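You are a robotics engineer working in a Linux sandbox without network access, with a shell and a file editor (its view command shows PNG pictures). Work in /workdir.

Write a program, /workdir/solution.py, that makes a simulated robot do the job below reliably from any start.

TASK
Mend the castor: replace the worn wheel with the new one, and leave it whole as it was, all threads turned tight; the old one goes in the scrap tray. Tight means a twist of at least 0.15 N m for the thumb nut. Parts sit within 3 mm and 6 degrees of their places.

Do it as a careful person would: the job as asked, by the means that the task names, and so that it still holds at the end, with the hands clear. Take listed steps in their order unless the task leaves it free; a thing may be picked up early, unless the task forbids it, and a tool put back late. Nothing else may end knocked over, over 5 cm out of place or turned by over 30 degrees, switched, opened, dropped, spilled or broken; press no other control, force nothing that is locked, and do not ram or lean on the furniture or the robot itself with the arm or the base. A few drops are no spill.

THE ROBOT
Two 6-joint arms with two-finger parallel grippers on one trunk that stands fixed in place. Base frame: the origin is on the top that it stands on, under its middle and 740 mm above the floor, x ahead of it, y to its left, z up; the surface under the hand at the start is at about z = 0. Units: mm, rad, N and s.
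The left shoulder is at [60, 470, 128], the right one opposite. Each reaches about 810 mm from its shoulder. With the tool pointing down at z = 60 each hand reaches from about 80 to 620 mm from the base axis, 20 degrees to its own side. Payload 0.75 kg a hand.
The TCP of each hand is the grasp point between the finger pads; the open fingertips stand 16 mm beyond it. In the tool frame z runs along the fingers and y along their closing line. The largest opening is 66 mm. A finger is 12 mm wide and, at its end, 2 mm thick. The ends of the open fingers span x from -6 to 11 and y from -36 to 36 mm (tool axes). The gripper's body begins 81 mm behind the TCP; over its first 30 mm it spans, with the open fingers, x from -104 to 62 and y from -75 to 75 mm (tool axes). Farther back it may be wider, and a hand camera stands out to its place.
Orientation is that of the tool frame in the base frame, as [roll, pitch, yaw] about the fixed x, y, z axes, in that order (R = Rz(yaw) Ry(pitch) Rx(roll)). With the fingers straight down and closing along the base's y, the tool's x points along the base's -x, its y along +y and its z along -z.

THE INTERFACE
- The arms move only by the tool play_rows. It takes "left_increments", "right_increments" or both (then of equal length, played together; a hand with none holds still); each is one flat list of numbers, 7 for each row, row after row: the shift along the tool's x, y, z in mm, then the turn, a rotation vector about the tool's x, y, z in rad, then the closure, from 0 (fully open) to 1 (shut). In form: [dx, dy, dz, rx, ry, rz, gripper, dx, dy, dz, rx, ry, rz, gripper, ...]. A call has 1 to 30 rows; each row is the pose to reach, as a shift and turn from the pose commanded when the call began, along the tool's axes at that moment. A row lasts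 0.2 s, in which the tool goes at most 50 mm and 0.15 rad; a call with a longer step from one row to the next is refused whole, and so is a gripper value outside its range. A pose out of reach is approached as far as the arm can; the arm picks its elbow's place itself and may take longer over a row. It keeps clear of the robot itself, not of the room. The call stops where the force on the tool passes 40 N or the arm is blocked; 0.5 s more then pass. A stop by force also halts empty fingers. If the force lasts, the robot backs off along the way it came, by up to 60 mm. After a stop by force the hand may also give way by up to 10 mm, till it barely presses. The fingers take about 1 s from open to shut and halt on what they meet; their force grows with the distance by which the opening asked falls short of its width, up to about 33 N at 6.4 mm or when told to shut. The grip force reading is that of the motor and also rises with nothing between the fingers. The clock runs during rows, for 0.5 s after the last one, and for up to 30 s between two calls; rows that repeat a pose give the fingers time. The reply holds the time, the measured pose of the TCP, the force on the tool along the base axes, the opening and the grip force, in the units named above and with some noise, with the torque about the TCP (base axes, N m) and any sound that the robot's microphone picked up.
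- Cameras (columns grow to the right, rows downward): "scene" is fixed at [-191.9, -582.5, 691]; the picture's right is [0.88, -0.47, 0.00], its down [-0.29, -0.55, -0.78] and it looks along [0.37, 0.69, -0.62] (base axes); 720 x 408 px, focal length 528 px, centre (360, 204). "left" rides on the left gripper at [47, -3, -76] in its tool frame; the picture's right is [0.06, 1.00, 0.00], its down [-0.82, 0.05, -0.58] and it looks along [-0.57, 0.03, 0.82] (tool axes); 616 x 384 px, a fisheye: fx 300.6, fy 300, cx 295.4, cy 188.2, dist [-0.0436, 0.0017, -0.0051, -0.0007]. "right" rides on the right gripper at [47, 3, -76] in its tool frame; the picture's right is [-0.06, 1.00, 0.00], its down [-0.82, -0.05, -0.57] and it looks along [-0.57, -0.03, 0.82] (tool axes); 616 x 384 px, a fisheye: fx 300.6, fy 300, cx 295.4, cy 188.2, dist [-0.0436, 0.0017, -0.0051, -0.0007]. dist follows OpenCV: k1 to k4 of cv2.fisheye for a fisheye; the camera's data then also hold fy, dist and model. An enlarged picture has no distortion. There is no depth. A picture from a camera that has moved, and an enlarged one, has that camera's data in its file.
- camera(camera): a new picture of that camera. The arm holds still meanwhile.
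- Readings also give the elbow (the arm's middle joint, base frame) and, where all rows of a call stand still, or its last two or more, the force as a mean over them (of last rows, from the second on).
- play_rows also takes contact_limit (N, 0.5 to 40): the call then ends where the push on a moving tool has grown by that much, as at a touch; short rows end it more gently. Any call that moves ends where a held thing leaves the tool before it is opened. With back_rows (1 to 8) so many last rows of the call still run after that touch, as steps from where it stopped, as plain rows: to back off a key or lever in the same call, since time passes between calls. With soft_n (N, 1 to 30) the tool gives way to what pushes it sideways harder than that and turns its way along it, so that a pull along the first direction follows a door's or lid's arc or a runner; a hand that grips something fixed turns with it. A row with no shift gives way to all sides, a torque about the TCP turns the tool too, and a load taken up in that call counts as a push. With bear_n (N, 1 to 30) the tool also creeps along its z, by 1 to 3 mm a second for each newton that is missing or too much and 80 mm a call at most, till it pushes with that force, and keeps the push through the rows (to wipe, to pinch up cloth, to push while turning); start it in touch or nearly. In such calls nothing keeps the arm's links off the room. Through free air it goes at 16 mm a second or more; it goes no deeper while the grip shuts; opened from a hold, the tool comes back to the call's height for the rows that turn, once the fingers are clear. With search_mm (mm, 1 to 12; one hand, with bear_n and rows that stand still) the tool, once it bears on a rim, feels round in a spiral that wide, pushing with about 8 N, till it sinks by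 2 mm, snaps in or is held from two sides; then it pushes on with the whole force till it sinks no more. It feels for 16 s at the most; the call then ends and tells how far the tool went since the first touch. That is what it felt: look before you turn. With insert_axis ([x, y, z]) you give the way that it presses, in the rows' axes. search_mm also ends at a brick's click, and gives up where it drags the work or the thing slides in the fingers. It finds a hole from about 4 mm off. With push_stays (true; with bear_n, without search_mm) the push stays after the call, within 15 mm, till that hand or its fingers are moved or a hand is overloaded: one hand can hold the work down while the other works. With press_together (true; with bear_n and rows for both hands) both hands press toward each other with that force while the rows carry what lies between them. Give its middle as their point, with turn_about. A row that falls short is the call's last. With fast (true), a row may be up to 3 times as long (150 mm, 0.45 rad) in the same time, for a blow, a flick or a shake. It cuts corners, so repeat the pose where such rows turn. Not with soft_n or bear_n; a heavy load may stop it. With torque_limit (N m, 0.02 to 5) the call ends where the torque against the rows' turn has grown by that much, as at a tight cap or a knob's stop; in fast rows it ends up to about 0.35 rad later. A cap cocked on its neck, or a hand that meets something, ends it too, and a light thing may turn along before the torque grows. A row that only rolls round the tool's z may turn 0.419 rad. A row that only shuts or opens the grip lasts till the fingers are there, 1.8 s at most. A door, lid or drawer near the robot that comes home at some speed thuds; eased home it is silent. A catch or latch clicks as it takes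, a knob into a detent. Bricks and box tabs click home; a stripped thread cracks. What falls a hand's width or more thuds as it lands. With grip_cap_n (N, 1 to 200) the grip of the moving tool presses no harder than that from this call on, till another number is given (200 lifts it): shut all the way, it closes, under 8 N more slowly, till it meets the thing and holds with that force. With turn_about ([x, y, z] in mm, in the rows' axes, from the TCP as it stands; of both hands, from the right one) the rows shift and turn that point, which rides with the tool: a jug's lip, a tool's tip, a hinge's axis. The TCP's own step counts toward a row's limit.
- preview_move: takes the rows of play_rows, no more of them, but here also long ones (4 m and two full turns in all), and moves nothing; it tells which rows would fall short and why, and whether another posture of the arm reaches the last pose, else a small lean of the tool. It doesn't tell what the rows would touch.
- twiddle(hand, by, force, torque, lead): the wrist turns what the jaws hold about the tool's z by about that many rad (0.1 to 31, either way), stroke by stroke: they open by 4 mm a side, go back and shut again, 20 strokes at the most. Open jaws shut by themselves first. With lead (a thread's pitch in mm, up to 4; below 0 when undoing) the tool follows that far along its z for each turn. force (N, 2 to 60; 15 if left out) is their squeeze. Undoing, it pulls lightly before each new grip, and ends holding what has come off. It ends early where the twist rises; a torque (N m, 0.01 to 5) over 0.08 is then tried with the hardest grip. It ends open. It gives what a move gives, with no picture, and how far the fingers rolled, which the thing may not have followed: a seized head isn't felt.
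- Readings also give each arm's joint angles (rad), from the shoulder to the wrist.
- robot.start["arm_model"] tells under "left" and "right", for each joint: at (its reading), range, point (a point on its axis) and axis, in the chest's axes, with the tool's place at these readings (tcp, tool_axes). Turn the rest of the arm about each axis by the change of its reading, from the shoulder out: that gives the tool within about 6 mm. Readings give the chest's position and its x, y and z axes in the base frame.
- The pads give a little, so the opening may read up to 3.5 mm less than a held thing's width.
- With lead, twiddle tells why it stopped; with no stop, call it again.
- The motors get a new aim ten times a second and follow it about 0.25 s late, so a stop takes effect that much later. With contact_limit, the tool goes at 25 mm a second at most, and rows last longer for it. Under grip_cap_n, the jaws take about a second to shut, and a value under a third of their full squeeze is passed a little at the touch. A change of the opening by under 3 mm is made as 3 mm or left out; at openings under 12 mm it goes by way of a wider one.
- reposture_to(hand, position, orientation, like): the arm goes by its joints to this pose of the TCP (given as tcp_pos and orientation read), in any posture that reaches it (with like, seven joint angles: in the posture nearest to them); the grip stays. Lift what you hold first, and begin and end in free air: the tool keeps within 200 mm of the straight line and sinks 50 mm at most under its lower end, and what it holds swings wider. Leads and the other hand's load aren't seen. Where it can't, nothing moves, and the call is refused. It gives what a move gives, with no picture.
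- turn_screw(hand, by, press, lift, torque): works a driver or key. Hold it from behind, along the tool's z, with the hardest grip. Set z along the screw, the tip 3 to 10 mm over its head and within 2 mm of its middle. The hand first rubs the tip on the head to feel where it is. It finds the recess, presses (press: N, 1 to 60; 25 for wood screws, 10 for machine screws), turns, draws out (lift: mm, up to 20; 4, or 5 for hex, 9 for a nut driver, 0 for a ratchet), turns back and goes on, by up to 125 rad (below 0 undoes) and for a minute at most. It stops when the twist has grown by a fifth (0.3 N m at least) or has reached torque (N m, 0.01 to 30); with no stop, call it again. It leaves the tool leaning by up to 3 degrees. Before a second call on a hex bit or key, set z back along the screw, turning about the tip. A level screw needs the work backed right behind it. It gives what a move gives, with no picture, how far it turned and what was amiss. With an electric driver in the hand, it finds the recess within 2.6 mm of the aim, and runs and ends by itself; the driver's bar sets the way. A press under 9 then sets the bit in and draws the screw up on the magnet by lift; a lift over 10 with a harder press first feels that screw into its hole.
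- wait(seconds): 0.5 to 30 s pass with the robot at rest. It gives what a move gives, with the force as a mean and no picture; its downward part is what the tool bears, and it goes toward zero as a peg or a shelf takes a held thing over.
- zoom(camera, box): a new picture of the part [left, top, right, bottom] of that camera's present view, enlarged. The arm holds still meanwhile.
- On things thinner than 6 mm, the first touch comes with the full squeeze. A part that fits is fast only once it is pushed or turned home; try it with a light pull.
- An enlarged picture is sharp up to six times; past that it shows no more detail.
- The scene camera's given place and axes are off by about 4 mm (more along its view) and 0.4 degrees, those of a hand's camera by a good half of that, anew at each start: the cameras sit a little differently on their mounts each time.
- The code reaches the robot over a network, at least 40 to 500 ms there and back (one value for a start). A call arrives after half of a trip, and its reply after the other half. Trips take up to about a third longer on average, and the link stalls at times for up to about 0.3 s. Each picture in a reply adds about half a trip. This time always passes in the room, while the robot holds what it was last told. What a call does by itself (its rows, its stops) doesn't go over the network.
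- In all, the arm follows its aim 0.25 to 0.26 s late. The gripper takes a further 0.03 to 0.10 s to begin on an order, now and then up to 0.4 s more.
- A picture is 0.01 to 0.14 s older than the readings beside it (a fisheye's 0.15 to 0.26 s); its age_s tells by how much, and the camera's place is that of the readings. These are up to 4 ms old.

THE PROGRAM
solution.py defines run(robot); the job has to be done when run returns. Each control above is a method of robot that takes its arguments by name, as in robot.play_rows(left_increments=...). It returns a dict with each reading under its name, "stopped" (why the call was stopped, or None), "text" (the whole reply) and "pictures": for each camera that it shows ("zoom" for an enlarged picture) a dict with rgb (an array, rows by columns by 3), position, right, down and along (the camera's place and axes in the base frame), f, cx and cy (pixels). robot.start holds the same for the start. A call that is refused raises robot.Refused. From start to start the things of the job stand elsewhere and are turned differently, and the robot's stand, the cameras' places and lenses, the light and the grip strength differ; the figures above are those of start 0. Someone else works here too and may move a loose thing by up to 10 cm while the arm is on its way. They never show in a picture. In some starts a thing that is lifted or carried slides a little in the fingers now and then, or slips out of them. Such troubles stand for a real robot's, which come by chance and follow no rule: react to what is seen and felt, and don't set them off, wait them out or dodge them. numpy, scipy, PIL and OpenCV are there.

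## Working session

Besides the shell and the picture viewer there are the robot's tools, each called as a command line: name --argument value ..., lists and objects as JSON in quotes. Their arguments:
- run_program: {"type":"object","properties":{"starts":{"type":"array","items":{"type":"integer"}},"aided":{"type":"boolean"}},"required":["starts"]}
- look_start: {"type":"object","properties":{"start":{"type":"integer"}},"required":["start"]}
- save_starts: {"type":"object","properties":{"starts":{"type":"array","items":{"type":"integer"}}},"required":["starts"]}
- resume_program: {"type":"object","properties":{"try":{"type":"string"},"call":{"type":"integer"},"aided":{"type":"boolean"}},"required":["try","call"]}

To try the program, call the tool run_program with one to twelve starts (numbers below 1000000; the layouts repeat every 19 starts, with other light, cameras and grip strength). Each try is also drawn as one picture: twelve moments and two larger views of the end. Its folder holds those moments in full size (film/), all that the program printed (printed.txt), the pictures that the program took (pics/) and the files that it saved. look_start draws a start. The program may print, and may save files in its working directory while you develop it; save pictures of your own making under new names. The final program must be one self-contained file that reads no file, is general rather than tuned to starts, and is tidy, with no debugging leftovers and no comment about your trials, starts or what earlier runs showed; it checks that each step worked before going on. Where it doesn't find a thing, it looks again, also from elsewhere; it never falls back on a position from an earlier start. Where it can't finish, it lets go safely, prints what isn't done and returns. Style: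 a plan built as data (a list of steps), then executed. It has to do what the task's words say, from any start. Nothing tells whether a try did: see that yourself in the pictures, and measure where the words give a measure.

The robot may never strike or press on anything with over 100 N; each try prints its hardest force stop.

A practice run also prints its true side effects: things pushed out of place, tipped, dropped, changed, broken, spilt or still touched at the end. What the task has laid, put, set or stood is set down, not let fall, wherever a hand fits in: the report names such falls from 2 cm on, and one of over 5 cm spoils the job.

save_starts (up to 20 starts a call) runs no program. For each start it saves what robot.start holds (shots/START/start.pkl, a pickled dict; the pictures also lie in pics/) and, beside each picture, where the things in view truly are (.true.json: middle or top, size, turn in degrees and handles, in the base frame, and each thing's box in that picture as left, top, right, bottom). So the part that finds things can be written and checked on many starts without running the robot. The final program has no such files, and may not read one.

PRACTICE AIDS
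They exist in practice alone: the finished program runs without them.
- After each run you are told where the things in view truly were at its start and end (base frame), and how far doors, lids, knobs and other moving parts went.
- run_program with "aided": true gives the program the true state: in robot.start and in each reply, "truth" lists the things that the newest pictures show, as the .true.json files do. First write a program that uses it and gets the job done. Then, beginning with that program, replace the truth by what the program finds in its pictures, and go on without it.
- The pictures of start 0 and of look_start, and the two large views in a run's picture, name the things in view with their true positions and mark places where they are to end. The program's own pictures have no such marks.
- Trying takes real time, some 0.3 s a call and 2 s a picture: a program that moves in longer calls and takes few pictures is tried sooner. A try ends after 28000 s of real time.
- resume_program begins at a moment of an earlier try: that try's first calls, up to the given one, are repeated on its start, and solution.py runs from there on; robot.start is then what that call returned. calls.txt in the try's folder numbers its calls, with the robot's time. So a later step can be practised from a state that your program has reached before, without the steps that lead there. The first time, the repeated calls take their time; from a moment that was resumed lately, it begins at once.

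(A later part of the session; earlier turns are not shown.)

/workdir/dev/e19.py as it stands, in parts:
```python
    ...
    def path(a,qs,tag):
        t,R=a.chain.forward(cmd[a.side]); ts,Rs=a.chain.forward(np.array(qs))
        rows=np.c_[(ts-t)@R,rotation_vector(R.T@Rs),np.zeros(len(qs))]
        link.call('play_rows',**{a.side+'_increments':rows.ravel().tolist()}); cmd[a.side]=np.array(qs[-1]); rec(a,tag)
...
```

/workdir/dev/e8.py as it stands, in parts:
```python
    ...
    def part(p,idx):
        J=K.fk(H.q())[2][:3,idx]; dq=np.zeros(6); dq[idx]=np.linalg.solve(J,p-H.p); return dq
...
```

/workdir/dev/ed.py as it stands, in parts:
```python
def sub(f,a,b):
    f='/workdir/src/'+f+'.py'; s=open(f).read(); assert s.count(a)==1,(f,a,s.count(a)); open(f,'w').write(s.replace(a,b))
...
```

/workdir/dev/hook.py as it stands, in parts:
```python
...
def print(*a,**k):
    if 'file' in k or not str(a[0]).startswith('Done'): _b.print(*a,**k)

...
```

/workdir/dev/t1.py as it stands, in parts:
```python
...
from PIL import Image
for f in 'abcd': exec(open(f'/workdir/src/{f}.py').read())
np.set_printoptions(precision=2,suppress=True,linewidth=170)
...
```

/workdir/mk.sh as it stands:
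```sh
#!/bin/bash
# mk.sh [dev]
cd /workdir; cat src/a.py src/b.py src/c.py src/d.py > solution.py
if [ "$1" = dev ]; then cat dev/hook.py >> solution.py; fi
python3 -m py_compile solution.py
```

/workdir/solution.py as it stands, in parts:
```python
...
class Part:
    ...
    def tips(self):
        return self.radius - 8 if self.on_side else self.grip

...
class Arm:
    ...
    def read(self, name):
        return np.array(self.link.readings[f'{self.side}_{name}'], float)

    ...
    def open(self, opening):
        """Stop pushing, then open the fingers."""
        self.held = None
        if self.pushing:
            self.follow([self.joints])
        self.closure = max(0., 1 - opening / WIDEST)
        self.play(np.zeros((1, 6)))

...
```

```bash
cd /workdir && sed -n 925,1300p solution.py
```

```text
REST_HEIGHT = 300.       # clears the leaflet as well
YAWS = np.arange(-21, 21) * .15
LEANS = (0, .15, .3, .45, .6)
# The leans at which a part is taken, and by how much it is then tilted, to make it tip over.
SIDE_TIPS = [(sign * lean, -sign * turn) for sign in (1, -1) for lean, turn in ((.55, 1.1), (.3, 1.), (.1, .85))]
UPSIDE_DOWN_TIPS = [(.7, -1.4), (-.7, 1.4)]
FREE_SPOT = None         # stands for any free place on the bench


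@dataclass
class Grasp:
    arm: Arm
    place: np.ndarray
    lean: float
    yaw: float
    cost: float

    @property
    def axes(self):
        return attitude(self.yaw, self.lean)


class Bench:
    """Where things are, and how a hand can get at them."""

    def __init__(self):
        self.jig = self.tray = self.leaflet = None
        self.places = {}         # where each part was last
        self.lies = {}           # each part as it lay there
        self.unsure = set()      # the parts that may have left that place
        self.blocked = []        # the spots where a hand has met something
        self.missed = []         # the grasps that have not worked

    def axle(self, height):
        return at_height(self.jig, height)

    def on_axle(self, place):
        return apart(place, self.jig) < 8

    def in_tray(self, place):
        return self.tray is not None and (abs(seen_from(place, self.tray)[:2]) < TRAY[1, :2] - 8).all()

    def on_plate(self, place):
        return box_distance(seen_from(at_height(place, 1), self.jig), *PLATE) < 0

    def clearance(self, points, place=None, parts=True):
        """The distance of points from all things but those at or under the given place."""
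        own = seen_from(points, self.jig)
        posts = ROBOT_POSTS + [(self.jig, 29, NEW_WHEEL.seat), (self.jig, 4, AXLE_TOP)]
        posts += [(bolt, 6, 10) for bolt in placed(np.c_[BOLTS, np.zeros(len(BOLTS))], self.jig)]
        posts += [(where, part.radius, where[2] + part.height)
                  for part, where in self.places.items() if parts and part not in self.unsure]
        distances = [post_distance(points, *post) for post in posts
                     if place is None or apart(post[0], place) > 10]
        distances += [box_distance(own, *PILLAR), box_distance(own, *STEM),
                      leaflet_distance(points, self.leaflet)]
        if self.tray is not None:
            distances.append(tray_distance(points, self.tray, place is not None and self.in_tray(place)))
        if place is None or not self.on_plate(place):
            distances.append(box_distance(own, *PLATE))
        return np.min(distances, 0)

    def room(self, arm, part, place, axes):
        """For each attitude of the hand: the mm that it has to spare, in reach and clearance, at a part."""
        pinch = pinch_for(part, place, axes)
        above = np.maximum(pinch, [-np.inf, -np.inf, TRAVEL_HEIGHT])
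        return np.min([arm.solve(pinch, axes)[1], arm.solve(above, axes)[1],
                       self.clearance(hand_points(part.opening, pinch, axes), place).min(-1)], 0)

    def grasp(self, arm, part, place, lean, wanted=12, yaws=YAWS, also=()):
        """The best yaw for a part at a place. Its cost is infinite where the hand has no room.

        It needs room at the lean from which it looks at the part too, and at those given in also.
        """
        room = np.min([self.room(arm, part, place, attitude(yaws, each))
                       for each in {lean, max(lean, 0), *also}], 0)
        costs = np.where(room < 0, np.inf, 25 * abs(lean) + 2 * abs(yaws) + 2 * np.maximum(0, wanted - room))
        for missed in self.missed:
            if missed.arm is arm and length(missed.place - place) < 10:
                costs += 15 * (abs(wrapped(yaws - missed.yaw)) < .5)
        return Grasp(arm, place, lean, yaws[costs.argmin()], costs.min())

    def parking(self, arm, part, lean, also=()):
        """The grasp that lays a part on a free spot near the jig."""
        spots = self.axle(0) + grid(np.arange(-200, 251, 25), np.arange(-350, 351, 25), [0])
        gaps = [self.clearance(spots + 3 * UP)]
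        gaps += [apart(spots, place) - other.radius - 20 for other, place in self.places.items() if other != part]
        gaps += [apart(spots, place) - 60 for place in self.blocked]
        gap = np.min(gaps, 0) - part.radius
        costs = .1 * apart(spots, self.jig) + np.maximum(0, 40 - gap)
        axes = attitude(np.arange(-3, 3, .3), lean)
        reach = arm.solve(spots[:, None] + 20 * UP, axes)[1].max(1)
        usable = np.nonzero((spots[:, 0] > 70) & (gap > 15) & (reach > 5))[0]
        best = Grasp(arm, None, lean, 0, np.inf)
        for index in usable[np.argsort(costs[usable])]:
            if costs[index] + 25 * abs(lean) > best.cost:
                break
            grasp = self.grasp(arm, part, spots[index], lean, wanted=20, also=also)
            grasp.cost += costs[index]
            best = min(best, grasp, key=lambda option: option.cost)
        return best

    def tipping(self, arms, part, place):
        """Grasps that take a part which is not upright and lay it down so that it tips a quarter turn.

        Where there is no room for that, they only bring it to a spot that has room.
        """
        tips = SIDE_TIPS if part.on_side else UPSIDE_DOWN_TIPS
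        options = []
        for arm in arms:
            for lean, turn in tips + [(lean, 0) for lean in LEANS]:
                along = wrapped(np.arctan2(part.top[1], part.top[0]) + np.pi * np.array([turn > 0]))
                take = self.grasp(arm, part, place, lean, yaws=along if part.on_side and turn else YAWS)
                options.append((take.cost + 40 * abs(lean + turn) + 200 * (turn == 0), take, turn))
        for cost, take, turn in sorted(options, key=lambda option: option[0]):
            if cost < np.inf:
                next_leans = () if part.on_side and turn else (take.lean,) if turn else (tips[0][0], -tips[0][0])
                lay = self.parking(take.arm, part, take.lean + turn, also=next_leans)
                if lay.cost < np.inf:
                    return take, lay
        raise Setback(f'no hand has room to turn the {part.name} over')

    def strokes(self, arm, lean):
        """The widest range of yaws through which this hand can turn the nut."""
        yaws = np.arange(-62, 63) * .08
        good = self.room(arm, NUT, self.axle(NUT.seat), attitude(yaws, lean)) > 3
        runs = [run for run in np.split(yaws[good], np.nonzero(np.diff(yaws[good]) > .1)[0] + 1) if len(run)]
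        if not runs:
            return 0., 0.
        run = max(runs, key=lambda run: min(np.ptp(run), 4.4) - .01 * abs(run).min())
        half = min(np.ptp(run), 4.4) / 2
        middle = np.clip(0, run[0] + half, run[-1] - half)
        return middle - half, middle + half

    def note(self, view, part, place):
        """Note where and how a part lies. Only the cap shows which of its faces is up."""
        if part == CAP and not part.on_side:
            part = CAP.facing(-UP if shows_hollow(view, place) else UP)
        self.places[part], self.lies[part] = place, part
        self.unsure.discard(part)

    def sight(self, view, part):
        """Seek a part all over a picture. Returns whether it shows."""
        def in_view(place):
            return ((WORK_AREA[0] < place[:2]).all() and (place[:2] < WORK_AREA[1]).all()
                    and leaflet_distance(np.linspace(view.position, place, 100), self.leaflet).min() > 0)

        def free(place):
            """Only the dark parts can be mistaken for others, or for their shadows."""
            return in_view(place) and self.clearance(place + UP * 12, parts=part.colour is DARK) > part.radius / 3

        supports = [(0, lambda place: free(place) and not self.on_plate(place) and not self.in_tray(place)),
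                    (TRAY_FLOOR, self.in_tray),
                    (PLATE[1, 2], lambda place: free(place) and self.on_plate(place))]
        supports += [(height, lambda place: apart(place, self.jig) < WORN_WHEEL.radius)
                     for height in {part.seat, part.seat + 8, SPACER.seat, AXLE_TOP}]
        self.unsure.add(part)
        expected = np.array(self.lies.get(part, part).top)
        flat = part.facing(UP if expected[2] > -.1 else -UP)
        fits = [(fit, lying) for fit, lying in sightings(view, flat, supports)
                if fit.support > (.8 if lying.on_side else .72)]
        if fits:
            fit, lying = max(fits, key=lambda pair: pair[0].support + .04 * expected @ pair[1].top)
            self.note(view, lying, fit.values[:3])
        return bool(fits)


def agreement(view, pattern, stand):
    """The share of a pattern's points in view that show what they should."""
    right = []
    for points, colour, weight in pattern:
        pixels = view.project(placed(points, stand))
        right += list((looked_up(view.mask(colour), pixels[view.shows(pixels)]) > .5) == (weight > 0))
    return np.mean(right) if right else 1.


# ---------------------------------------------------------------------------- the job

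class Job:
    """The steps of the job. Each checks its result and can be taken up again after a setback."""

    TIGHT = .3           # the twist that the nut is given: twice what it must have

    def __init__(self, robot):
        self.link = Link(robot)
        self.arms = [Arm(self.link, side) for side in ('left', 'right')]
        self.bench = Bench()
        self.busy = list(self.arms)      # the arms that are not at rest
        self.working = []                # the arms that reach the castor
        self.nut_height = NUT.seat       # as counted from its turns
        self.taken = set()               # the parts that were taken up and have not been set down since

    @property
    def carrying(self):
        return [arm.held for arm in self.arms if arm.held]

    # ---- getting about

    def rest(self, arm):
        if arm in self.busy:
            point = np.array([230., 380. * np.sign(arm.chain.shoulder[1]), REST_HEIGHT])
            self.cross(arm, point, attitude(0, 0))
            self.busy.remove(arm)

    def cross(self, arm, point, axes):
        """Go to a pose by the lowest way that keeps clear of the leaflet."""
        leaflet = self.bench.leaflet

        def room(route):
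            points, turns = arm.pose_at(route, arm.errors)
            hands = hand_points(arm.opening, points, turns)
            clearance = np.inf if leaflet is None else leaflet_distance(hands, leaflet).min()
            return min(20, clearance, arm.solve(points, turns)[1].min() + 20)

        heights = [REST_HEIGHT] if leaflet is None else np.linspace(TRAVEL_HEIGHT, REST_HEIGHT, 4)
        routes = [arm.route(point, axes, height, level) for level in (True, False) for height in heights]
        arm.follow(max(routes, key=lambda route: round(room(route) / 4)))

    def hover(self, arm, place, axes, height=TRAVEL_HEIGHT):
        """Bring a hand over a place, with the other one out of the way."""
        for other in self.arms:
            if other is not arm:
                self.rest(other)
        self.busy = [arm]
        self.cross(arm, at_height(place, height), axes)

    def lift(self, arm):
        point, _ = arm.pose
        if point[2] < TRAVEL_HEIGHT - 8:
            arm.glide(at_height(point, TRAVEL_HEIGHT), step=6 if arm.held else 12)

    def choose(self, part, places, arms=None, leans=LEANS, wanted=12):
        """The grasp at the first place, by a hand and at a lean that suit all the places."""
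        best, least = None, np.inf
        for lean in leans:
            for arm in arms or self.working:
                grasps, cost = [], 5 * (arm not in self.busy)
                for place in places:
                    if cost < least:
                        grasps.append(self.bench.parking(arm, part, lean) if place is FREE_SPOT
                                      else self.bench.grasp(arm, part, place, lean, wanted))
                        cost += grasps[-1].cost
                if cost < least:
                    best, least = grasps[0], cost
        if best is None:
            raise Setback(f'no hand has room for the {part.name}')
        return best

    # ---- finding things

    def scene(self):
        return View(self.link.call('camera', camera='scene')['pictures']['scene'])

    def lookouts(self):
        """Pictures of the bench from one place after another."""
        yield self.scene()
        for arm in self.arms:
            self.rest(arm)
        scene = self.scene()
        yield scene
        size = np.array(scene.open.shape[::-1])
        for pixel in scene.project(grid([110, 300], [0, 260, -260], [0])):
            corner = np.int32(np.clip(pixel - size / 5, 0, size * .6))
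            box = np.r_[corner, corner + size * .4].astype(int).tolist()
            yield View(self.link.call('zoom', camera='scene', box=box)['pictures']['zoom'])
        for across in (70, 280):
            for arm in self.arms:
                side = np.sign(arm.chain.shoulder[1])
                point = np.array([250., across * side, REST_HEIGHT])
                for yaw in side * np.array([1.4, 0, -1.5, -3.]):
                    if not arm.held and arm.solve(point, attitude(yaw, 0))[1] > 0:
                        self.hover(arm, point, attitude(yaw, 0), REST_HEIGHT)
                        yield arm.look(Arm.WIDE_VIEW)

    def find_stand(self, name, pattern, solids, turn, least):
        for view in self.lookouts():
            stand, score = best_stand([view], pattern, [*WORK_AREA[0], -turn], [*WORK_AREA[1], turn])
            if score > least:
                return fit_stand(view, solids, stand, 12).values
        raise Setback(f'the {name} is nowhere to be seen')

    def find_tray(self):
        if self.bench.tray is None:
            self.bench.tray = self.find_stand('scrap tray', TRAY_PATTERN, TRAY_SOLIDS, np.pi / 2, .66)
        return at_height(self.bench.tray, TRAY_FLOOR)

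    def find_leaflet(self):
        jig, views = self.bench.jig, []
        for view in self.lookouts():
            view.hide(placed(np.r_[grid(*PLATE.T), ring(30, 105)], jig))
            view.hide(placed(grid(*TRAY.T), self.bench.tray), margin=3)
            views.append(view)
            stand, score = best_stand(views[-2:], LEAFLET_PATTERN, [*(jig[:2] + [90, -250]), -.7],
                                      [*(jig[:2] + [330, 350]), .7])
            if score > .6:
                return stand
        raise Setback('the leaflet is nowhere to be seen')

    def find(self, part):
        """The place of a part; it is sought first if it may have moved."""
        bench = self.bench
        if part in bench.unsure and not any(bench.sight(view, part) for view in self.near_and_far()):
            if part.colour is not DARK or not bench.on_axle(bench.places[part]):
                raise Setback(f'the {part.name} is nowhere to be seen')
            bench.unsure.discard(part)       # it doesn't show on the dark castor; the fingers will tell
        return bench.places[part]

    def near_and_far(self):
        for arm in self.busy:
            yield arm.look(Arm.WIDE_VIEW)
        yield from self.lookouts()

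    def confirm(self, arm, part, place, within):
        """Check in a picture that the part is at a place, and note just where."""
        view = arm.look(jig=self.bench.jig if self.bench.on_axle(place) else None)
        fit = fit_part(view, part, place, (3, 3, 3 if self.bench.on_axle(place) else 1.5))
        if fit.support > .6:
            self.bench.note(view, part, fit.values[:3])
        elif not self.bench.sight(view, part):
            raise Setback(f'the {part.name} is not in view')
        if np.dot(self.bench.lies[part].top, part.top) < .9:
            raise Setback(f'the {part.name} does not lie as it was expected to')
        if length(self.bench.places[part] - place) > within:
            raise Setback(f'the {part.name} is not where it was expected')
        return self.bench.places[part]

    # ---- handling parts

    def fetch(self, part, *targets):
        """Have the part upright in a hand that can also bring it to the targets. Returns that arm."""
        for arm in self.arms:
            if arm.held is part:
                return arm
            if arm.held:
                self.put_aside(arm)
        for _ in range(5):
            place = self.find(part)
            lying = self.bench.lies.get(part, part)
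            if lying.top[2] > .9:
                return self.pick_up(part, self.choose(part, [place, *targets]))
            self.tip_over(lying, place)
        raise Setback(f'the {part.name} does not come to stand upright')

    def pick_up(self, part, grasp):
        arm, place, on_axle = grasp.arm, grasp.place, self.bench.on_axle(grasp.place)
        axes = attitude(grasp.yaw, max(grasp.lean, 0))
        over = UP * (part.tall - part.tips)
        self.bench.missed.append(grasp)
        self.hover(arm, place, axes)
        arm.open(part.opening)
        for gap in (None, 14):
            if gap:
                arm.settle(pinch_for(part, place, axes) + over + gap * UP, axes, 16, 1.5)
            if on_axle:
                arm.look(jig=self.bench.jig)
            else:
                place = self.confirm(arm, part, place, within=15)
        pinch = pinch_for(part, place, grasp.axes)
        arm.settle(pinch + over + 6 * UP, grasp.axes, within=1.5)
        arm.settle(pinch, grasp.axes, step=4, within=1.)
        arm.shut()
        self.bench.unsure.add(part)
        if not arm.grips(part):
            raise Setback(f'the fingers have not got the {part.name}')
        self.bench.missed.clear()
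        self.take_hold(arm, part, place, grasp.lean)
        return arm

    def tip_over(self, part, place):
        """Bring a part that is upside down on to its side, or one that is on its side upright."""
        take, lay = self.bench.tipping(self.working, part, place)
        arm = self.pick_up(part, take)
        turn = lay.axes @ take.axes.T
        points = (part.outline + take.axes @ arm.hold) @ turn.T
        arm.lean, arm.hold = lay.lean, lay.axes.T @ at_height(points.mean(0), points[:, 2].min())
        self.bench.lies[part] = part.facing(turn @ part.top)
```

```bash
cd /workdir && sed -n 1300,1662p solution.py
```

```text
        self.bench.lies[part] = part.facing(turn @ part.top)
        self.hover(arm, lay.place, lay.axes)
        self.touch_down(arm, lay.place, lay.axes)
        arm.open(part.opening)
        self.lift(arm)
        self.hover(arm, lay.place, self.choose(part, [lay.place], [arm]).axes)

    def take_hold(self, arm, part, place, lean):
        point, axes = arm.pose
        arm.held, arm.lean, arm.hold = part, lean, axes.T @ (place - point) * [1, 0, 1]
        self.bench.unsure.add(part)
        self.taken.add(part)
        self.lift(arm)

    def may_stay(self, part):
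        """Whether a part may be left where it lies. After a slip a hand goes for it once, wherever it fell."""
        slipped = part in self.taken and part not in self.carrying
        if slipped:
            self.taken.discard(part)
        return not (slipped or self.carrying)

    def check_hold(self, arm, view):
        """See how the part sits in the fingers now."""
        part, (point, axes) = arm.held, arm.pose
        yaw = arm.yaw(0)
        hinge = about(UP, yaw)[:, 1]
        fit = fit_part(view, part, arm.load, (2.5, .8, 3), yaw, hinge, turn=.04)
        if fit.support > .3:
            middle = UP * part.tall / 2
            arm.hold = axes.T @ (fit.values[:3] + middle - about(hinge, fit.values[3]) @ middle - point)

    def bring(self, arm, place, axes):
        """The pinch point that brings the part in the fingers to a place."""
        return place - axes @ arm.hold

    def touch_down(self, arm, place, axes):
        point = self.bring(arm, place, axes)
        self.bench.places[arm.held] = place
        arm.glide(point + 48 * UP, axes, step=14)
        arm.glide(point - 4 * UP, axes, step=5, touching=True, contact_limit=14)

    def set_down(self, arm, place, axes):
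        """Lower the part in the fingers on to the bench or the tray's floor, and leave it there."""
        part = arm.held
        self.touch_down(arm, place, axes)
        if arm.load[2] > place[2] + 5:
            self.bench.blocked.append(place)
            raise Setback(f'something is in the way of the {part.name}')
        self.let_go(arm, place, within=15)

    def let_go(self, arm, place, within):
        part = arm.held
        arm.open(part.opening)
        self.taken.discard(part)
        self.lift(arm)
        self.confirm(arm, part, place, within)

    def put_aside(self, arm):
        self.lift(arm)
        grasp = self.choose(arm.held, [FREE_SPOT], [arm], [arm.lean])
        self.hover(arm, grasp.place, grasp.axes)
        self.check_hold(arm, arm.look())
        self.set_down(arm, grasp.place, grasp.axes)

    def centre(self, arm, axes, height, within=.5):
        """See how the part sits in the fingers and bring it in line with the axle, at a height."""
        self.check_hold(arm, arm.look(jig=self.bench.jig))
        arm.settle(self.bring(arm, self.bench.axle(height), axes), axes, step=5, within=within)

    def lower(self, arm, depth):
        """Lower the part in the fingers to a height, and feel for the way where it catches."""
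        while arm.load[2] > depth + 1.5:
            height = max(arm.load[2] - 9, depth - 2)
            arm.glide(self.bring(arm, self.bench.axle(height), arm.pose[1]), step=3, touching=True)
            reached = arm.load[2]
            if reached > max(height + 3.5, depth + 1.5):
                arm.feel_in()
                if arm.load[2] > reached - 1.5:
                    return

    def slide_on(self, arm, axes, depth):
        """Bring the part in the fingers down the axle to a height. Returns whether it got there.

        The axle guides the other parts, but the cap has play and is kept in the middle by sight.
        """
        jig, is_cap = self.bench.jig, arm.held is CAP
        self.centre(arm, axes, AXLE_TOP + 11, within=1.5)
        for height in (NUT.seat + 4, CAP.seat + 5) if is_cap else (AXLE_TOP + 4,):
            self.centre(arm, axes, height)
        for _ in range(3):
            self.lower(arm, depth)
            for _ in range(3):
                if is_cap and apart(arm.load, jig) > .8:
                    arm.trim(self.bring(arm, self.bench.axle(depth), arm.pose[1]))
            self.check_hold(arm, arm.look(jig=jig))
            if arm.load[2] < depth + 2.3 and apart(arm.load, jig) < (1.6 if is_cap else 3):
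                return True
            self.centre(arm, axes, arm.load[2] + 4)
        return False

    # ---- turning the nut

    def meets_thread(self, arm):
        """Whether the nut in the fingers stays up on its thread when it is pushed down lightly."""
        arm.glide(self.bring(arm, self.bench.axle(NUT.seat - 1), arm.pose[1]), step=3, touching=True)
        self.check_hold(arm, arm.look(jig=self.bench.jig))
        return arm.load[2] > (NUT.seat + THREAD_TOP) / 2 - .5

    def nut_turner(self, then_aside):
        """The hand, the lean and the range of yaws that turn the nut best."""
        options = [(arm, lean, self.bench.strokes(arm, lean)) for arm in self.working for lean in LEANS]
        options.sort(key=lambda option: 3 * option[1] - np.ptp(option[2]) - .2 * (option[0] in self.busy))
        for arm, lean, yaws in options:
            if np.ptp(yaws) > .6 and not (then_aside and self.bench.parking(arm, NUT, lean).cost > 80):
                return arm, lean, yaws
        raise Setback('no hand has room to turn the nut')

    def nut_pinch(self, lean):
        return pinch_for(NUT, self.bench.axle(min(self.nut_height, THREAD_TOP)), attitude(0, lean))

    def grip_nut(self, arm, yaw, lean):
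        arm.settle(self.nut_pinch(lean), attitude(yaw, lean), step=5, within=1.)
        arm.shut()
        if not arm.grips(NUT):
            self.bench.unsure.add(NUT)
            raise Setback('the fingers have not got the nut')

    def work_nut(self, arm, lean, yaws, **options):
        """Turn the nut stroke by stroke from the first yaw to the second, for ten turns at the most.

        After each stroke, still holding the nut, yield where it was gripped and whether it stopped the hand.
        """
        self.hover(arm, self.bench.jig, attitude(yaws[0], lean))
        arm.open(NUT.opening)
        self.confirm(arm, NUT, self.bench.axle(min(self.nut_height, THREAD_TOP)), within=8)
        rise = (yaws[1] - yaws[0]) * PITCH / (2 * np.pi)
        for _ in range(int(10 * PITCH / abs(rise))):
            self.grip_nut(arm, yaws[0], lean)
            gripped = at_height(self.bench.jig, arm.pose[0][2])
            stopped = arm.twist(gripped, gripped + UP * (rise - 1), yaws, lean, **options)
            share = (arm.yaw(np.mean(yaws)) - yaws[0]) / (yaws[1] - yaws[0])
            self.nut_height = max(self.nut_height + share * rise, NUT.seat)
            yield gripped, stopped
            if arm.pose[0][2] > gripped[2] + 2 or arm.pushing and self.nut_height > THREAD_TOP - PITCH:
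                arm.glide(gripped - 2 * UP, step=5)
            self.swing_back(arm, yaws, lean)

    def swing_back(self, arm, yaws, lean):
        point = self.nut_pinch(lean)
        arm.open(NUT.opening)
        arm.twist(point, point, (arm.yaw(np.mean(yaws)), yaws[0]), lean)

    def nip_up(self, arm, yaws, lean):
        """Grip the nut anew and turn it on in small steps. Returns the greatest twist that it took."""
        self.swing_back(arm, yaws, lean)
        friction = abs(arm.wrist_twist)
        self.grip_nut(arm, yaws[0], lean)
        greatest = 0
        for yaw in np.arange(yaws[0] - .1, max(yaws[1], yaws[0] - 1.6), -.1):
            arm.follow([arm.solve(self.nut_pinch(lean), attitude(yaw, lean))[0]], touching=True)
            greatest = max(greatest, (arm.wrist_twist - friction) / np.cos(lean))
            if greatest > self.TIGHT:
                break
        return greatest

    # ---- the steps

    def survey(self):
        """Find the things, then learn from the jig where each hand truly is."""
        bench = self.bench
        for arm in self.arms:
            self.rest(arm)
        bench.jig = self.find_stand('jig', JIG_PATTERN, JIG_SOLIDS, np.pi, 1.)
        self.find_tray()
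        bench.leaflet = self.find_leaflet()
        bench.places = {part: bench.axle(part.seat) for part in (CAP, NUT, SPACER, WORN_WHEEL)}
        bench.unsure = {NEW_WHEEL}
        self.find(NEW_WHEEL)
        self.working = [arm for arm in self.arms
                        if any(bench.grasp(arm, CAP, bench.axle(175), lean).cost < np.inf for lean in LEANS)]
        for arm in self.working:
            axes = self.choose(CAP, [bench.axle(175)], [arm], wanted=30).axes
            for height in (185, 165):
                self.hover(arm, bench.jig, axes, height)
                arm.look(jig=bench.jig, search=True)
            self.hover(arm, bench.jig, axes)
            self.confirm(arm, CAP, bench.axle(CAP.seat), within=5)
        bench.places[CAP] = bench.axle(CAP.seat)

    def take_off(self, part):
        """Take a part off the axle and lay it on the bench."""
        if part in self.carrying or self.bench.on_axle(self.find(part)):
            self.put_aside(self.fetch(part, FREE_SPOT))

    def undo_nut(self):
        """Turn the nut till a light pull takes it off the axle. Ends with it in the fingers."""
        if self.carrying or not self.bench.on_axle(self.find(NUT)):
            return
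        arm, lean, yaws = self.nut_turner(then_aside=True)
        for gripped, _ in self.work_nut(arm, lean, yaws):
            if self.nut_height > THREAD_TOP - PITCH / 2 or arm.pose[0][2] > gripped[2] + 3:
                arm.glide(gripped + 10 * UP, step=3, touching=True)
                risen = arm.pose[0][2] - gripped[2]
                if not arm.grips(NUT):
                    raise Setback('the fingers have slid off the nut')
                if risen > 5.5:
                    return self.take_hold(arm, NUT, self.bench.axle(THREAD_TOP + risen), lean)
        raise Setback('the nut does not come off')

    def scrap(self, part):
        """Lay a part in the scrap tray."""
        bench = self.bench
        place = self.find_tray()
        if self.may_stay(part) and bench.in_tray(self.find(part)):
            return
        arm = self.fetch(part, place)
        axes = self.choose(part, [place], [arm], [arm.lean], wanted=25).axes
        self.hover(arm, place, axes)
        view = arm.look(Arm.WIDE_VIEW)
        self.check_hold(arm, view)
        view.hide(part.outline + arm.load, margin=6)
        arm.hide_fingers(view)
        if agreement(view, TRAY_PATTERN, bench.tray) < .85:
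            bench.tray = None
            raise Setback('the tray is not where it was')
        self.set_down(arm, place, axes)

    def fit(self, part):
        """Slide a part on to the axle: the nut as far as its thread, the others to their seats."""
        bench = self.bench
        seat = bench.axle(THREAD_TOP if part is NUT else part.seat)
        within = 6 if part in (NUT, CAP) else 2.3
        if self.may_stay(part) and length(self.find(part) - seat) < within:
            return
        arm = self.fetch(part, seat)
        axes = self.choose(part, [seat], [arm], [arm.lean]).axes
        self.hover(arm, seat, axes)
        self.link.sounds.clear()
        if not self.slide_on(arm, axes, seat[2]):
            self.put_aside(arm)
            raise Setback(f'the {part.name} does not go on the axle')
        if part is NUT and not self.meets_thread(arm):
            self.put_aside(arm)
            bench.lies[NUT] = NUT.facing(-UP)
            raise Setback('the thumb nut misses the thread, as it does when upside down')
        bench.places[part] = seat
        if part is NUT:
            self.nut_height = THREAD_TOP
        self.let_go(arm, seat, within)

    def tighten_nut(self):
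        """Run the nut down its thread and turn it tight."""
        if not self.bench.on_axle(self.find(NUT)):
            self.fit(NUT)
        arm, lean, yaws = self.nut_turner(then_aside=False)
        for _, stopped in self.work_nut(arm, lean, yaws[::-1], torque_limit=.13):
            twist = self.nip_up(arm, yaws[::-1], lean) if stopped else 0
            if twist > .8 * self.TIGHT:
                break
        else:
            self.bench.unsure.add(NUT)
            self.lift(arm)
            self.take_off(NUT)
            raise Setback('the nut has not taken to the thread')
        arm.open(NUT.opening)
        self.lift(arm)
        if self.nut_height > NUT.seat + 2.5:
            raise Setback('the nut binds before it is down')
        self.confirm(arm, NUT, self.bench.axle(NUT.seat), within=8)
        print(f'The thumb nut has taken a twist of {twist:.2f} N m')

    def press_cap(self):
        """Press on the cap with the fingertips till it has snapped home."""
        self.fit(CAP)
        seat = self.bench.axle(CAP.seat)
        grasp = self.choose(CAP, [seat])
        arm, axes = grasp.arm, grasp.axes
        self.hover(arm, seat, axes)
        arm.look(jig=self.bench.jig)
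        arm.open(13)
        point = seat + UP * (CAP.height + tips_below(axes))
        arm.settle(point + 8 * UP, axes, within=1.2)
        for depth in range(0, 26, 5):
            arm.follow([arm.solve(point - depth * UP, axes)[0]], touching=True)
            if depth >= 15 and self.link.heard('snap') or arm.read('wrist_force')[2] > 25:
                break
        self.lift(arm)
        arm.open(WIDEST)
        self.confirm(arm, CAP, seat, within=6)
        if not self.link.heard('snap'):
            self.fetch(CAP, seat)
            raise Setback('the cap does not snap home')

    def withdraw(self):
        for arm in self.arms:
            self.rest(arm)

    # ---- after a setback

    def recover(self):
        """Bring the hands up, and let go of whatever is not meant to be carried."""
        for arm in self.busy:
            if not arm.held and arm.closure == 1:
                arm.open(min(WIDEST, arm.opening + 16))
            self.lift(arm)

    def give_up(self):
        """Lay down what is held and take the hands away."""
        self.recover()
        for arm in self.arms:
            if arm.held:
                self.put_aside(arm)
        self.withdraw()


# ---------------------------------------------------------------------------- the plan

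@dataclass(frozen=True)
class Step:
    title: str
    action: Callable
    arguments: tuple = ()
    tries: int = 8


PLAN = [
    Step('find the things', Job.survey, tries=3),
    Step('take off the cap', Job.take_off, (CAP,)),
    Step('undo the thumb nut', Job.undo_nut),
    Step('lay the thumb nut aside', Job.take_off, (NUT,)),
    Step('take off the spacer', Job.take_off, (SPACER,)),
    Step('put the worn wheel in the scrap tray', Job.scrap, (WORN_WHEEL,)),
    Step('fit the new wheel', Job.fit, (NEW_WHEEL,)),
    Step('fit the spacer', Job.fit, (SPACER,)),
    Step('put the thumb nut on the axle', Job.fit, (NUT,)),
    Step('turn the thumb nut tight', Job.tighten_nut),
    Step('put the cap on', Job.fit, (CAP,)),
    Step('press the cap home', Job.press_cap),
    Step('take the hands clear', Job.withdraw),
]


def attempt(job, step):
    """Try a step till it works. Returns whether it did."""
    for tried in range(step.tries):
        try:
            if tried:
                job.recover()
            step.action(job, *step.arguments)
            return True
        except (Setback, job.link.robot.Refused, ValueError, cv2.error) as setback:
            print(f'Setback ({step.title}): {setback}')
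    return False


def run(robot):
    job = Job(robot)
    for index, step in enumerate(PLAN):
        if not attempt(job, step):
            attempt(job, Step('let go', Job.give_up, tries=3))
            print('Not done: ' + '; '.join(left.title for left in PLAN[index:]))
            return
        print(f'Done: {step.title}')
```

```bash
cd /workdir && cat dev/ed.py && cat dev/exp_drop.py && cat dev/hook.py | head -60 && grep -n "next_leans" src/*.py && tail -5 src/b.py && head -5 src/c.py
```

```text
def sub(f,a,b):
    f='/workdir/src/'+f+'.py'; s=open(f).read(); assert s.count(a)==1,(f,a,s.count(a)); open(f,'w').write(s.replace(a,b))
def between(f,a,b,new):
    f='/workdir/src/'+f+'.py'; s=open(f).read(); assert s.count(a)==1,(f,a,s.count(a)); i=s.index(a); j=s.index(b,i); open(f,'w').write(s[:i]+new+s[j:])

_oc2=Link.call; _D={}
def _call2(self,name,**k):
    J=_J[0]
    if name=='play_rows':
        A=[a for a in J.arms if a.side+'_increments' in k][0]
        if not _D:
            rng=np.random.default_rng(int(abs(self.robot.start['left_tcp_pos'][0])*10)+7)
            _D.update({p:int(rng.integers(1,3)) for p in (CAP,NUT,SPACER)}); _D[WORN_WHEEL]=max(1,int(rng.integers(0,2))); _D[NEW_WHEEL]=int(rng.integers(0,2)); _D['rng']=rng
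        w=_who()
        if A.held and 'cross' in w and 'tip_over' not in w:
            _D[A.held]-=1
            if _D[A.held]==0:
                r=np.array(k[A.side+'_increments']).reshape(-1,7); i=_D['rng'].integers(len(r)//4,len(r)-2); r[i:,6]=0.; k[A.side+'_increments']=r[:min(len(r),i+5)].ravel().tolist()
                _say('DROP',A.held.name)
                rr=_oc2(self,name,**k)
                rr=dict(rr); rr['stopped']='dropped'; self.readings=rr; return rr
    return _oc2(self,name,**k)
Link.call=_call2

# ---- development hook
import sys as _sys, time as _time, pickle as _pickle
np.set_printoptions(precision=1,suppress=True,linewidth=200)
_L=open('log.txt','w'); _N=[0]; _J=[None]; _T=[None]; _t0=_time.time(); _V=[]
def _say(*a): print(*a,file=_L,flush=True)
def _who():
    f=_sys._getframe(2); n=[]
    while f:
        if f.f_code.co_name not in ('play','follow','attempt','run','<module>','_call','_init') and not f.f_code.co_name.startswith(('_','<')) and f.f_code.co_filename==_who.__code__.co_filename: n.append(f.f_code.co_name)
        f=f.f_back
    return '.'.join(n[::-1][1:])
_oc=Link.call
def _call(self,name,**k):
    r=_oc(self,name,**k); _N[0]+=1; J=_J[0]
    if r.get('truth'): _T[0]=r['truth']
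    if name=='play_rows':
        A=[a for a in J.arms if a.side+'_increments' in k][0]; p,ax=A.pose; o=J.bench.axle(0) if J.bench.jig is not None else 0
        s='%d %.0fs %s %s n%d %s y%.2f t%.1f F%s T%.2f w%.1f'%(_N[0],r['time_s'],A.side[0],_who(),len(k[A.side+'_increments'])//7,p-o,np.arctan2(-ax[0,1],ax[1,1]),np.degrees(np.arccos(min(1,-ax[2,2]))),A.read('wrist_force').round().astype(int),A.wrist_twist,A.opening)
        if A.held: s+=' load%s'%(A.load-o)
        near=[t for t in (_T[0] or []) if 'foot_top_z' in t and 'centre' in t and t['name'] not in('leaflet','scrap tray') and (A.held and t['name'].endswith(A.held.name) or 'nut' in _who() and t['name']=='thumb nut')]
        for t in near: s+=' true[%d %d %d t%d y%d]'%(t['centre'][0]-_C[0],t['centre'][1]-_C[1],t['foot_top_z'][0],t['tilt'],t['yaw'])
        if r['stopped']: s+=' STOP '+r['stopped'][15:90]
        s+=''.join(' |'+l[:130] for l in r['text'].split('\n') if l.startswith('heard') or 'out of reach' in l or 'first touch' in l)
        _say(s)
    else: _say('%d %s %s'%(_N[0],name,_who()))
    return r
Link.call=_call
_C=np.zeros(2)
_oi=Job.__init__
def _init(self,robot):
    _oi(self,robot); _J[0]=self
    for t in robot.start.get('truth') or []:
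        if t['name']=='hub cap' and 'centre' in t: _C[:]=t['centre'][:2]
Job.__init__=_init
def _draw(view,solids,tag,pre='o'):
    im=(np.clip(view.image/1.3,0,1)**.8*255).astype(np.uint8)
    for P in solids: cv2.polylines(im,[cv2.convexHull(np.int32(np.clip(view.project(P),-5000,5000)*16))],True,(255,255,0),1,cv2.LINE_AA,4)
    cv2.putText(im,tag,(4,20),0,.7,(255,0,255),2); cv2.imwrite(pre+'%03d.jpg'%_N[0],im[...,::-1])
_of=fit_part
def fit_part(view,part,place,spread,yaw=0.,hinge=UP,turn=.2):
    f=_of(view,part,place,spread,yaw,hinge,turn); o=_J[0].bench.axle(0); m=UP*part.tall/2; tilt=turn if turn<.1 else 0
    if spread[0]==6 and part.on_side: return f
    _say('     fit',part.name,'from',place-o,'to',f.values[:3]-o,'tilt %.1f sup %.2f'%(np.degrees(f.values[3]),f.support),[(t['centre'][0]-_C[0],t['centre'][1]-_C[1],t['foot_top_z'][0],t['tilt']) for t in (_T[0] or []) if t['name'].endswith(part.name) and 'foot_top_z' in t and 'centre' in t].__repr__().replace('np.float64','').replace('.0',''))
    _V.append((_N[0],part.name,view.position,view.axes,view.focal,view.centre,np.array(place),spread,np.array(hinge),tilt,f.values,f.support,o,_C.copy(),[t for t in (_T[0] or []) if t['name'].endswith(part.name) and 'centre' in t],cv2.imencode('.png',view.open)[1]))
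    _draw(view,[(part.outline-m)@about(hinge,f.values[3]).T+m+f.values[:3]],'%d %s %.2f'%(_N[0],part.name,f.support))
    return f
_oa=Arm.align
_ofo=fit_outlines; _LF=[None]
def fit_outlines(*a,**k):
    _LF[0]=_ofo(*a,**k); return _LF[0]
def _align(self,view,camera,jig,search):
    b=self.pose[0]
    try: _oa(self,view,camera,jig,search)
    finally:
        sup=_LF[0].support
        _say('     align',self.pose[0]-b,'sup %.2f'%sup,*((np.degrees(self.errors[:9]),self.errors[9:]) if search else ()))
        if search or sup<.3:
            view.position,view.axes=camera(self.errors); p,ax=self.pose
            _draw(view,[placed(P,jig) for P,_ in JIG_SOLIDS]+[p+(t-PINCH)@ax.T for t in fingertips(self.opening)],'%d align %.2f'%(_N[0],sup),'a')
src/d.py:122:                next_leans = () if part.on_side and turn else (take.lean,) if turn else (tips[0][0], -tips[0][0])
src/d.py:123:                lay = self.parking(take.arm, part, take.lean + turn, also=next_leans)
            if len(part.profile) > 1 and height < 10 and not any(fit.support > .82 for fit, _ in flat):
                for top in ring(1, 0, 16):
                    fits += tried(part.facing(top), area, middle, height, holds)
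    return fits



# ---------------------------------------------------------------------------- the arms

class Setback(Exception):
```

```bash
cd /workdir && python3 - <<'E'
import sys; sys.path.insert(0,'dev')
from ed import *
sub('d',"""                next_leans = () if part.on_side and turn else (take.lean,) if turn else (tips[0][0], -tips[0][0])
""","""                if turn:
                    next_leans = () if part.on_side else (take.lean,)
                else:
                    next_leans = (tips[0][0], -tips[0][0])
""")
s=open('src/b.py').read().rstrip('\n')+'\n\n'
open('src/b.py','w').write(s)
E
./mk.sh && python3 - <<'E'
import re
s=open('/workdir/solution.py').read()
print(len(re.findall(r'\n\n\n\n',s)), max(map(len,s.splitlines())))
for m in re.finditer(r'\n+# -{20,} .*\n+',s): print(repr(m.group(0)[:6]),repr(m.group(0)[-22:]))
E
python3 -m pyflakes solution.py 2>&1 | head; cp solution.py dev/clean_v4.py; rm -rf src_v4; cp -r src src_v4
```

```text
1 118
'\n\n# --' '----------- geometry\n\n'
'\n\n\n# -' '------------ colours\n\n'
'\n\n# --' '-------- the things\n\n\n'
'\n\n\n# -' '----------- pictures\n\n'
'\n\n\n\n# ' '----------- the arms\n\n'
'\n\n\n# -' '---------- the bench\n\n'
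'\n\n\n# -' '------------ the job\n\n'
'\n\n\n# -' '----------- the plan\n\n'
python3.13: No module named pyflakes
```

```bash
cd /workdir && head -4 src/c.py | cat -A | head -4; tail -3 src/b.py | cat -A; python3 - <<'E'
import re
for f in 'abcd':
    s=open(f'/workdir/src/{f}.py').read()
    s=s.strip('\n')+'\n'
    if f!='a': s='\n\n'+s
    s=re.sub(r'\n+(# -{20,} .*)\n+',r'\n\n\n\1\n\n',s)
    open(f'/workdir/src/{f}.py','w').write(s)
E
./mk.sh; python3 - <<'E'
import re
s=open('/workdir/solution.py').read()
print(len(re.findall(r'\n\n\n\n',s)), max(map(len,s.splitlines())))
for m in re.finditer(r'\n+# -{20,} .*\n+',s): print(repr(m.group(0)[:6]),repr(m.group(0)[-22:]))
E
```

```text
$
$
# ---------------------------------------------------------------------------- the arms$
$
                    fits += tried(part.facing(top), area, middle, height, holds)$
    return fits$
$
3 118
'\n\n\n# -' '----------- geometry\n\n'
'\n\n\n# -' '------------ colours\n\n'
'\n\n\n# -' '--------- the things\n\n'
'\n\n\n\n# ' '----------- pictures\n\n'
'\n\n\n\n# ' '----------- the arms\n\n'
'\n\n\n\n# ' '---------- the bench\n\n'
'\n\n\n# -' '------------ the job\n\n'
'\n\n\n# -' '----------- the plan\n\n'
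```

```bash
cd /workdir && python3 - <<'E'
for f in 'bcd':
    s=open(f'/workdir/src/{f}.py').read()
    open(f'/workdir/src/{f}.py','w').write('\n\n'+s.strip('\n')+'\n')
E
./mk.sh; grep -c '' solution.py; python3 - <<'E'
import re
s=open('/workdir/solution.py').read()
print(len(re.findall(r'\n\n\n\n',s)), max(map(len,s.splitlines())))
E
cp solution.py dev/clean_v4.py; rm -rf src_v4; cp -r src src_v4; diff <(cat src_v3/{a,b,c,d}.py) solution.py; ./mk.sh dev && cat dev/exp_drop.py >> solution.py; python3 -m py_compile solution.py
```

```text
1665
0 118
13a14
> 
173d173
< # ---------------------------------------------------------------------------- the things
174a175
> # ---------------------------------------------------------------------------- the things
568d568
< 
1041c1041,1044
<                 next_leans = () if part.on_side and turn else (take.lean,) if turn else (tips[0][0], -tips[0][0])
---
>                 if turn:
>                     next_leans = () if part.on_side else (take.lean,)
>                 else:
>                     next_leans = (tips[0][0], -tips[0][0])
1115c1118
<         self.relaid = False              # whether a hand has gone for a part in the tray
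---
>         self.taken = set()               # the parts that were taken up and have not been set down since
1310a1314
>         self.taken.add(part)
1312a1317,1323
>     def may_stay(self, part):
>         """Whether a part may be left where it lies. After a slip a hand goes for it once, wherever it fell."""
>         slipped = part in self.taken and part not in self.carrying
>         if slipped:
>             self.taken.discard(part)
>         return not (slipped or self.carrying)
> 
1344a1356
>         self.taken.discard(part)
1501c1513
<         """Lay a part in the scrap tray. If it has slipped in there, it is once taken up and laid down anew."""
---
>         """Lay a part in the scrap tray."""
1504,1507c1516,1517
<         if not self.carrying and bench.in_tray(self.find(part)):
<             if self.relaid:
<                 return
<             self.relaid = True
---
>         if self.may_stay(part) and bench.in_tray(self.find(part)):
>             return
1525c1535
<         if not self.carrying and length(self.find(part) - seat) < within:
---
>         if self.may_stay(part) and length(self.find(part) - seat) < within:
```

run_program --starts '[131,132,133,134,135,136]' --aided true

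```text
start 131: the program ran to its end; ended at 954 s after 497 calls; force stops 0; side effects: none; picture: runs/041_start131/film.png
truly, at the start (base frame, mm): new wheel middle [194.0, 10.0, 11.0], turned 54.0 degrees; hub cap middle [290.0, -70.0, 87.0], turned -90.0 degrees; worn wheel middle [290.0, -70.0, 63.0], turned -90.0 degrees; scrap tray top [290.0, -310.0, 4.0], turned -90.0 degrees; scrap tray middle [290.0, -310.0, 20.0], turned -90.0 degrees; leaflet middle [568.0, -113.0, 133.0], turned -77.0 degrees
truly, at the end (base frame, mm): new wheel middle [290.0, -70.0, 63.0], turned -30.0 degrees; hub cap middle [290.0, -70.0, 87.0], turned 83.0 degrees; worn wheel middle [290.0, -312.0, 15.0], turned 0.0 degrees; scrap tray top [290.0, -314.0, 4.0], turned -91.0 degrees; scrap tray middle [290.0, -314.0, 20.0], turned -91.0 degrees
Setback (take off the cap): the cap is no longer in the fingers
Setback (lay the thumb nut aside): the thumb nut is no longer in the fingers
Setback (take off the spacer): the spacer is no longer in the fingers
Setback (put the worn wheel in the scrap tray): the worn wheel is no longer in the fingers
Setback (fit the new wheel): the new wheel is not where it was expected
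Setback (fit the new wheel): the new wheel is no longer in the fingers
Setback (put the thumb nut on the axle): the right hand does not get to its place
Setback (put the thumb nut on the axle): the right hand does not get to its place
Setback (put the thumb nut on the axle): the thumb nut is not in view
Setback (put the thumb nut on the axle): the right hand does not get to its place
Setback (put the thumb nut on the axle): the thumb nut misses the thread, as it does when upside down
The thumb nut has taken a twist of 0.39 N m
Setback (put the cap on): the right hand was stopped on its way
Setback (put the cap on): the right hand was stopped on its way
Setback (put the cap on): the right hand was stopped on its way
Setback (put the cap on): the right hand was stopped on its way
Setback (put the cap on): the right hand was stopped on its way
Setback (put the cap on): the cap is not where it was expected
calls 497 robot time 953.6 real 455

start 132: the program ran to its end; ended at 924 s after 488 calls; force stops 0; side effects: none; picture: runs/041_start132/film.png
truly, at the start (base frame, mm): new wheel middle [293.0, 73.0, 11.0], turned -154.0 degrees; hub cap middle [240.0, -70.0, 87.0], turned -90.0 degrees; worn wheel middle [240.0, -70.0, 63.0], turned -90.0 degrees; scrap tray top [240.0, -310.0, 4.0], turned -90.0 degrees; leaflet middle [516.0, -105.0, 133.0], turned -79.0 degrees; scrap tray middle [240.0, -310.0, 20.0], turned -90.0 degrees
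truly, at the end (base frame, mm): new wheel middle [240.0, -70.0, 63.0], turned -154.0 degrees; hub cap middle [240.0, -70.0, 87.0], turned -99.0 degrees; worn wheel middle [245.0, -311.0, 15.0], turned -21.0 degrees; scrap tray top [240.0, -310.0, 4.0], turned -90.0 degrees; scrap tray middle [240.0, -310.0, 20.0], turned -90.0 degrees
Setback (lay the thumb nut aside): the thumb nut is no longer in the fingers
Setback (take off the spacer): the spacer is no longer in the fingers
Setback (put the worn wheel in the scrap tray): the worn wheel is no longer in the fingers
Setback (fit the new wheel): the new wheel is no longer in the fingers
Setback (fit the spacer): the spacer does not lie as it was expected to
Setback (fit the spacer): the spacer is not in view
Setback (fit the spacer): the spacer does not go on the axle
The thumb nut has taken a twist of 0.50 N m
Setback (put the cap on): the cap is no longer in the fingers
calls 488 robot time 924.1 real 440

start 133: the program ran to its end; ended at 549 s after 260 calls; force stops 0; side effects: none; picture: runs/041_start133/film.png
truly, at the start (base frame, mm): new wheel middle [163.0, 166.0, 11.0], turned 142.0 degrees; hub cap middle [190.0, 30.0, 87.0], turned -90.0 degrees; worn wheel middle [190.0, 30.0, 63.0], turned -90.0 degrees; scrap tray top [190.0, -210.0, 4.0], turned -90.0 degrees; leaflet middle [426.0, 137.0, 133.0], turned -84.0 degrees; scrap tray middle [190.0, -210.0, 20.0], turned -90.0 degrees
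truly, at the end (base frame, mm): new wheel middle [190.0, 30.0, 63.0], turned 142.0 degrees; spacer middle [216.0, 107.0, 15.0], turned -95.0 degrees; thumb nut middle [215.0, 113.0, 6.0], turned -11.0 degrees; hub cap middle [265.0, 154.0, 13.0], turned -4.0 degrees; worn wheel middle [189.0, -207.0, 15.0], turned -23.0 degrees; scrap tray top [190.0, -210.0, 4.0], turned -90.0 degrees; scrap tray middle [190.0, -210.0, 20.0], turned -90.0 degrees; leaflet middle [426.0, 137.0, 133.0], turned -84.0 degrees
Setback (lay the thumb nut aside): the thumb nut is no longer in the fingers
Setback (take off the spacer): the spacer is no longer in the fingers
Setback (put the worn wheel in the scrap tray): the worn wheel is no longer in the fingers
Setback (fit the spacer): the spacer is not in view
Setback (fit the spacer): the spacer is not in view
Setback (fit the spacer): the spacer is not in view
Setback (fit the spacer): the spacer is not in view
Setback (fit the spacer): the spacer does not lie as it was expected to
Setback (fit the spacer): the spacer is not in view
Setback (fit the spacer): the spacer is not in view
Setback (fit the spacer): the spacer does not lie as it was expected to
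Not done: fit the spacer; put the thumb nut on the axle; turn the thumb nut tight; put the cap on; press the cap home; take the hands clear
calls 260 robot time 548.3 real 226

start 134: the program ran to its end; ended at 563 s after 259 calls; force stops 0; side effects: none; picture: runs/041_start134/film.png
truly, at the start (base frame, mm): new wheel middle [190.0, 199.0, 11.0], turned 28.0 degrees; hub cap middle [140.0, 30.0, 87.0], turned -90.0 degrees; worn wheel middle [140.0, 30.0, 63.0], turned -90.0 degrees; scrap tray top [140.0, -210.0, 4.0], turned -90.0 degrees; leaflet middle [404.0, -36.0, 133.0], turned -93.0 degrees; scrap tray middle [140.0, -210.0, 20.0], turned -90.0 degrees
truly, at the end (base frame, mm): new wheel middle [139.0, 30.0, 63.0], turned 28.0 degrees; spacer middle [129.0, 112.0, 15.0], turned 68.0 degrees; thumb nut middle [129.0, 115.0, 6.0], turned -19.0 degrees; hub cap middle [97.0, 128.0, 13.0], turned -85.0 degrees; worn wheel middle [142.0, -210.0, 15.0], turned -141.0 degrees; scrap tray top [140.0, -210.0, 4.0], turned -90.0 degrees; scrap tray middle [140.0, -210.0, 20.0], turned -90.0 degrees; leaflet middle [404.0, -36.0, 133.0], turned -93.0 degrees
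Setback (take off the cap): the cap is no longer in the fingers
Setback (lay the thumb nut aside): the thumb nut is no longer in the fingers
Setback (take off the spacer): the spacer is no longer in the fingers
Setback (put the worn wheel in the scrap tray): the worn wheel is no longer in the fingers
Setback (fit the spacer): the spacer is not in view
Setback (fit the spacer): the spacer is not in view
Setback (fit the spacer): the spacer is not in view
Setback (fit the spacer): the spacer is not in view
Setback (fit the spacer): the spacer is not in view
Setback (fit the spacer): the spacer is not in view
Setback (fit the spacer): the spacer is not in view
Setback (fit the spacer): the spacer is not in view
Not done: fit the spacer; put the thumb nut on the axle; turn the thumb nut tight; put the cap on; press the cap home; take the hands clear
calls 259 robot time 563.0 real 258

start 135: the program ran to its end; ended at 770 s after 379 calls; force stops 0; side effects: none; picture: runs/041_start135/film.png
truly, at the start (base frame, mm): new wheel middle [146.0, 274.0, 11.0], turned 126.0 degrees; hub cap middle [240.0, 80.0, 87.0], turned -90.0 degrees; worn wheel middle [240.0, 80.0, 63.0], turned -90.0 degrees; scrap tray top [240.0, -160.0, 4.0], turned -90.0 degrees; leaflet middle [488.0, 124.0, 133.0], turned -90.0 degrees; scrap tray middle [240.0, -160.0, 20.0], turned -90.0 degrees
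truly, at the end (base frame, mm): new wheel middle [240.0, 80.0, 63.0], turned 127.0 degrees; hub cap middle [240.0, 80.0, 87.0], turned -180.0 degrees; worn wheel middle [240.0, -159.0, 15.0], turned -93.0 degrees; scrap tray top [240.0, -168.0, 4.0], turned -91.0 degrees; scrap tray middle [240.0, -168.0, 20.0], turned -91.0 degrees; leaflet middle [488.0, 124.0, 133.0], turned -90.0 degrees
Setback (lay the thumb nut aside): the thumb nut is no longer in the fingers
Setback (put the worn wheel in the scrap tray): the worn wheel is no longer in the fingers
Setback (put the worn wheel in the scrap tray): the worn wheel is no longer in the fingers
Setback (fit the spacer): the spacer is no longer in the fingers
The thumb nut has taken a twist of 0.44 N m
Setback (put the cap on): the cap is no longer in the fingers
calls 379 robot time 769.9 real 326

start 136: the program ran to its end; ended at 837 s after 478 calls; force stops 0; side effects: none; picture: runs/041_start136/film.png
truly, at the start (base frame, mm): new wheel middle [212.0, 132.0, 11.0], turned -49.0 degrees; hub cap middle [240.0, -20.0, 87.0], turned -90.0 degrees; worn wheel middle [240.0, -20.0, 63.0], turned -90.0 degrees; scrap tray top [240.0, -260.0, 4.0], turned -90.0 degrees; scrap tray middle [240.0, -260.0, 20.0], turned -90.0 degrees; leaflet middle [497.0, 86.0, 133.0], turned -77.0 degrees
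truly, at the end (base frame, mm): new wheel middle [240.0, -21.0, 63.0], turned -49.0 degrees; hub cap middle [240.0, -20.0, 87.0], turned 53.0 degrees; worn wheel middle [239.0, -259.0, 15.0], turned 161.0 degrees; scrap tray top [240.0, -265.0, 4.0], turned -91.0 degrees; scrap tray middle [240.0, -265.0, 20.0], turned -91.0 degrees
Setback (lay the thumb nut aside): the thumb nut is no longer in the fingers
Setback (take off the spacer): the spacer is no longer in the fingers
Setback (put the worn wheel in the scrap tray): the worn wheel is no longer in the fingers
The thumb nut has taken a twist of 0.49 N m
Setback (put the cap on): the cap is no longer in the fingers
Setback (put the cap on): the fingers have not got the cap
calls 478 robot time 837.4 real 393
```

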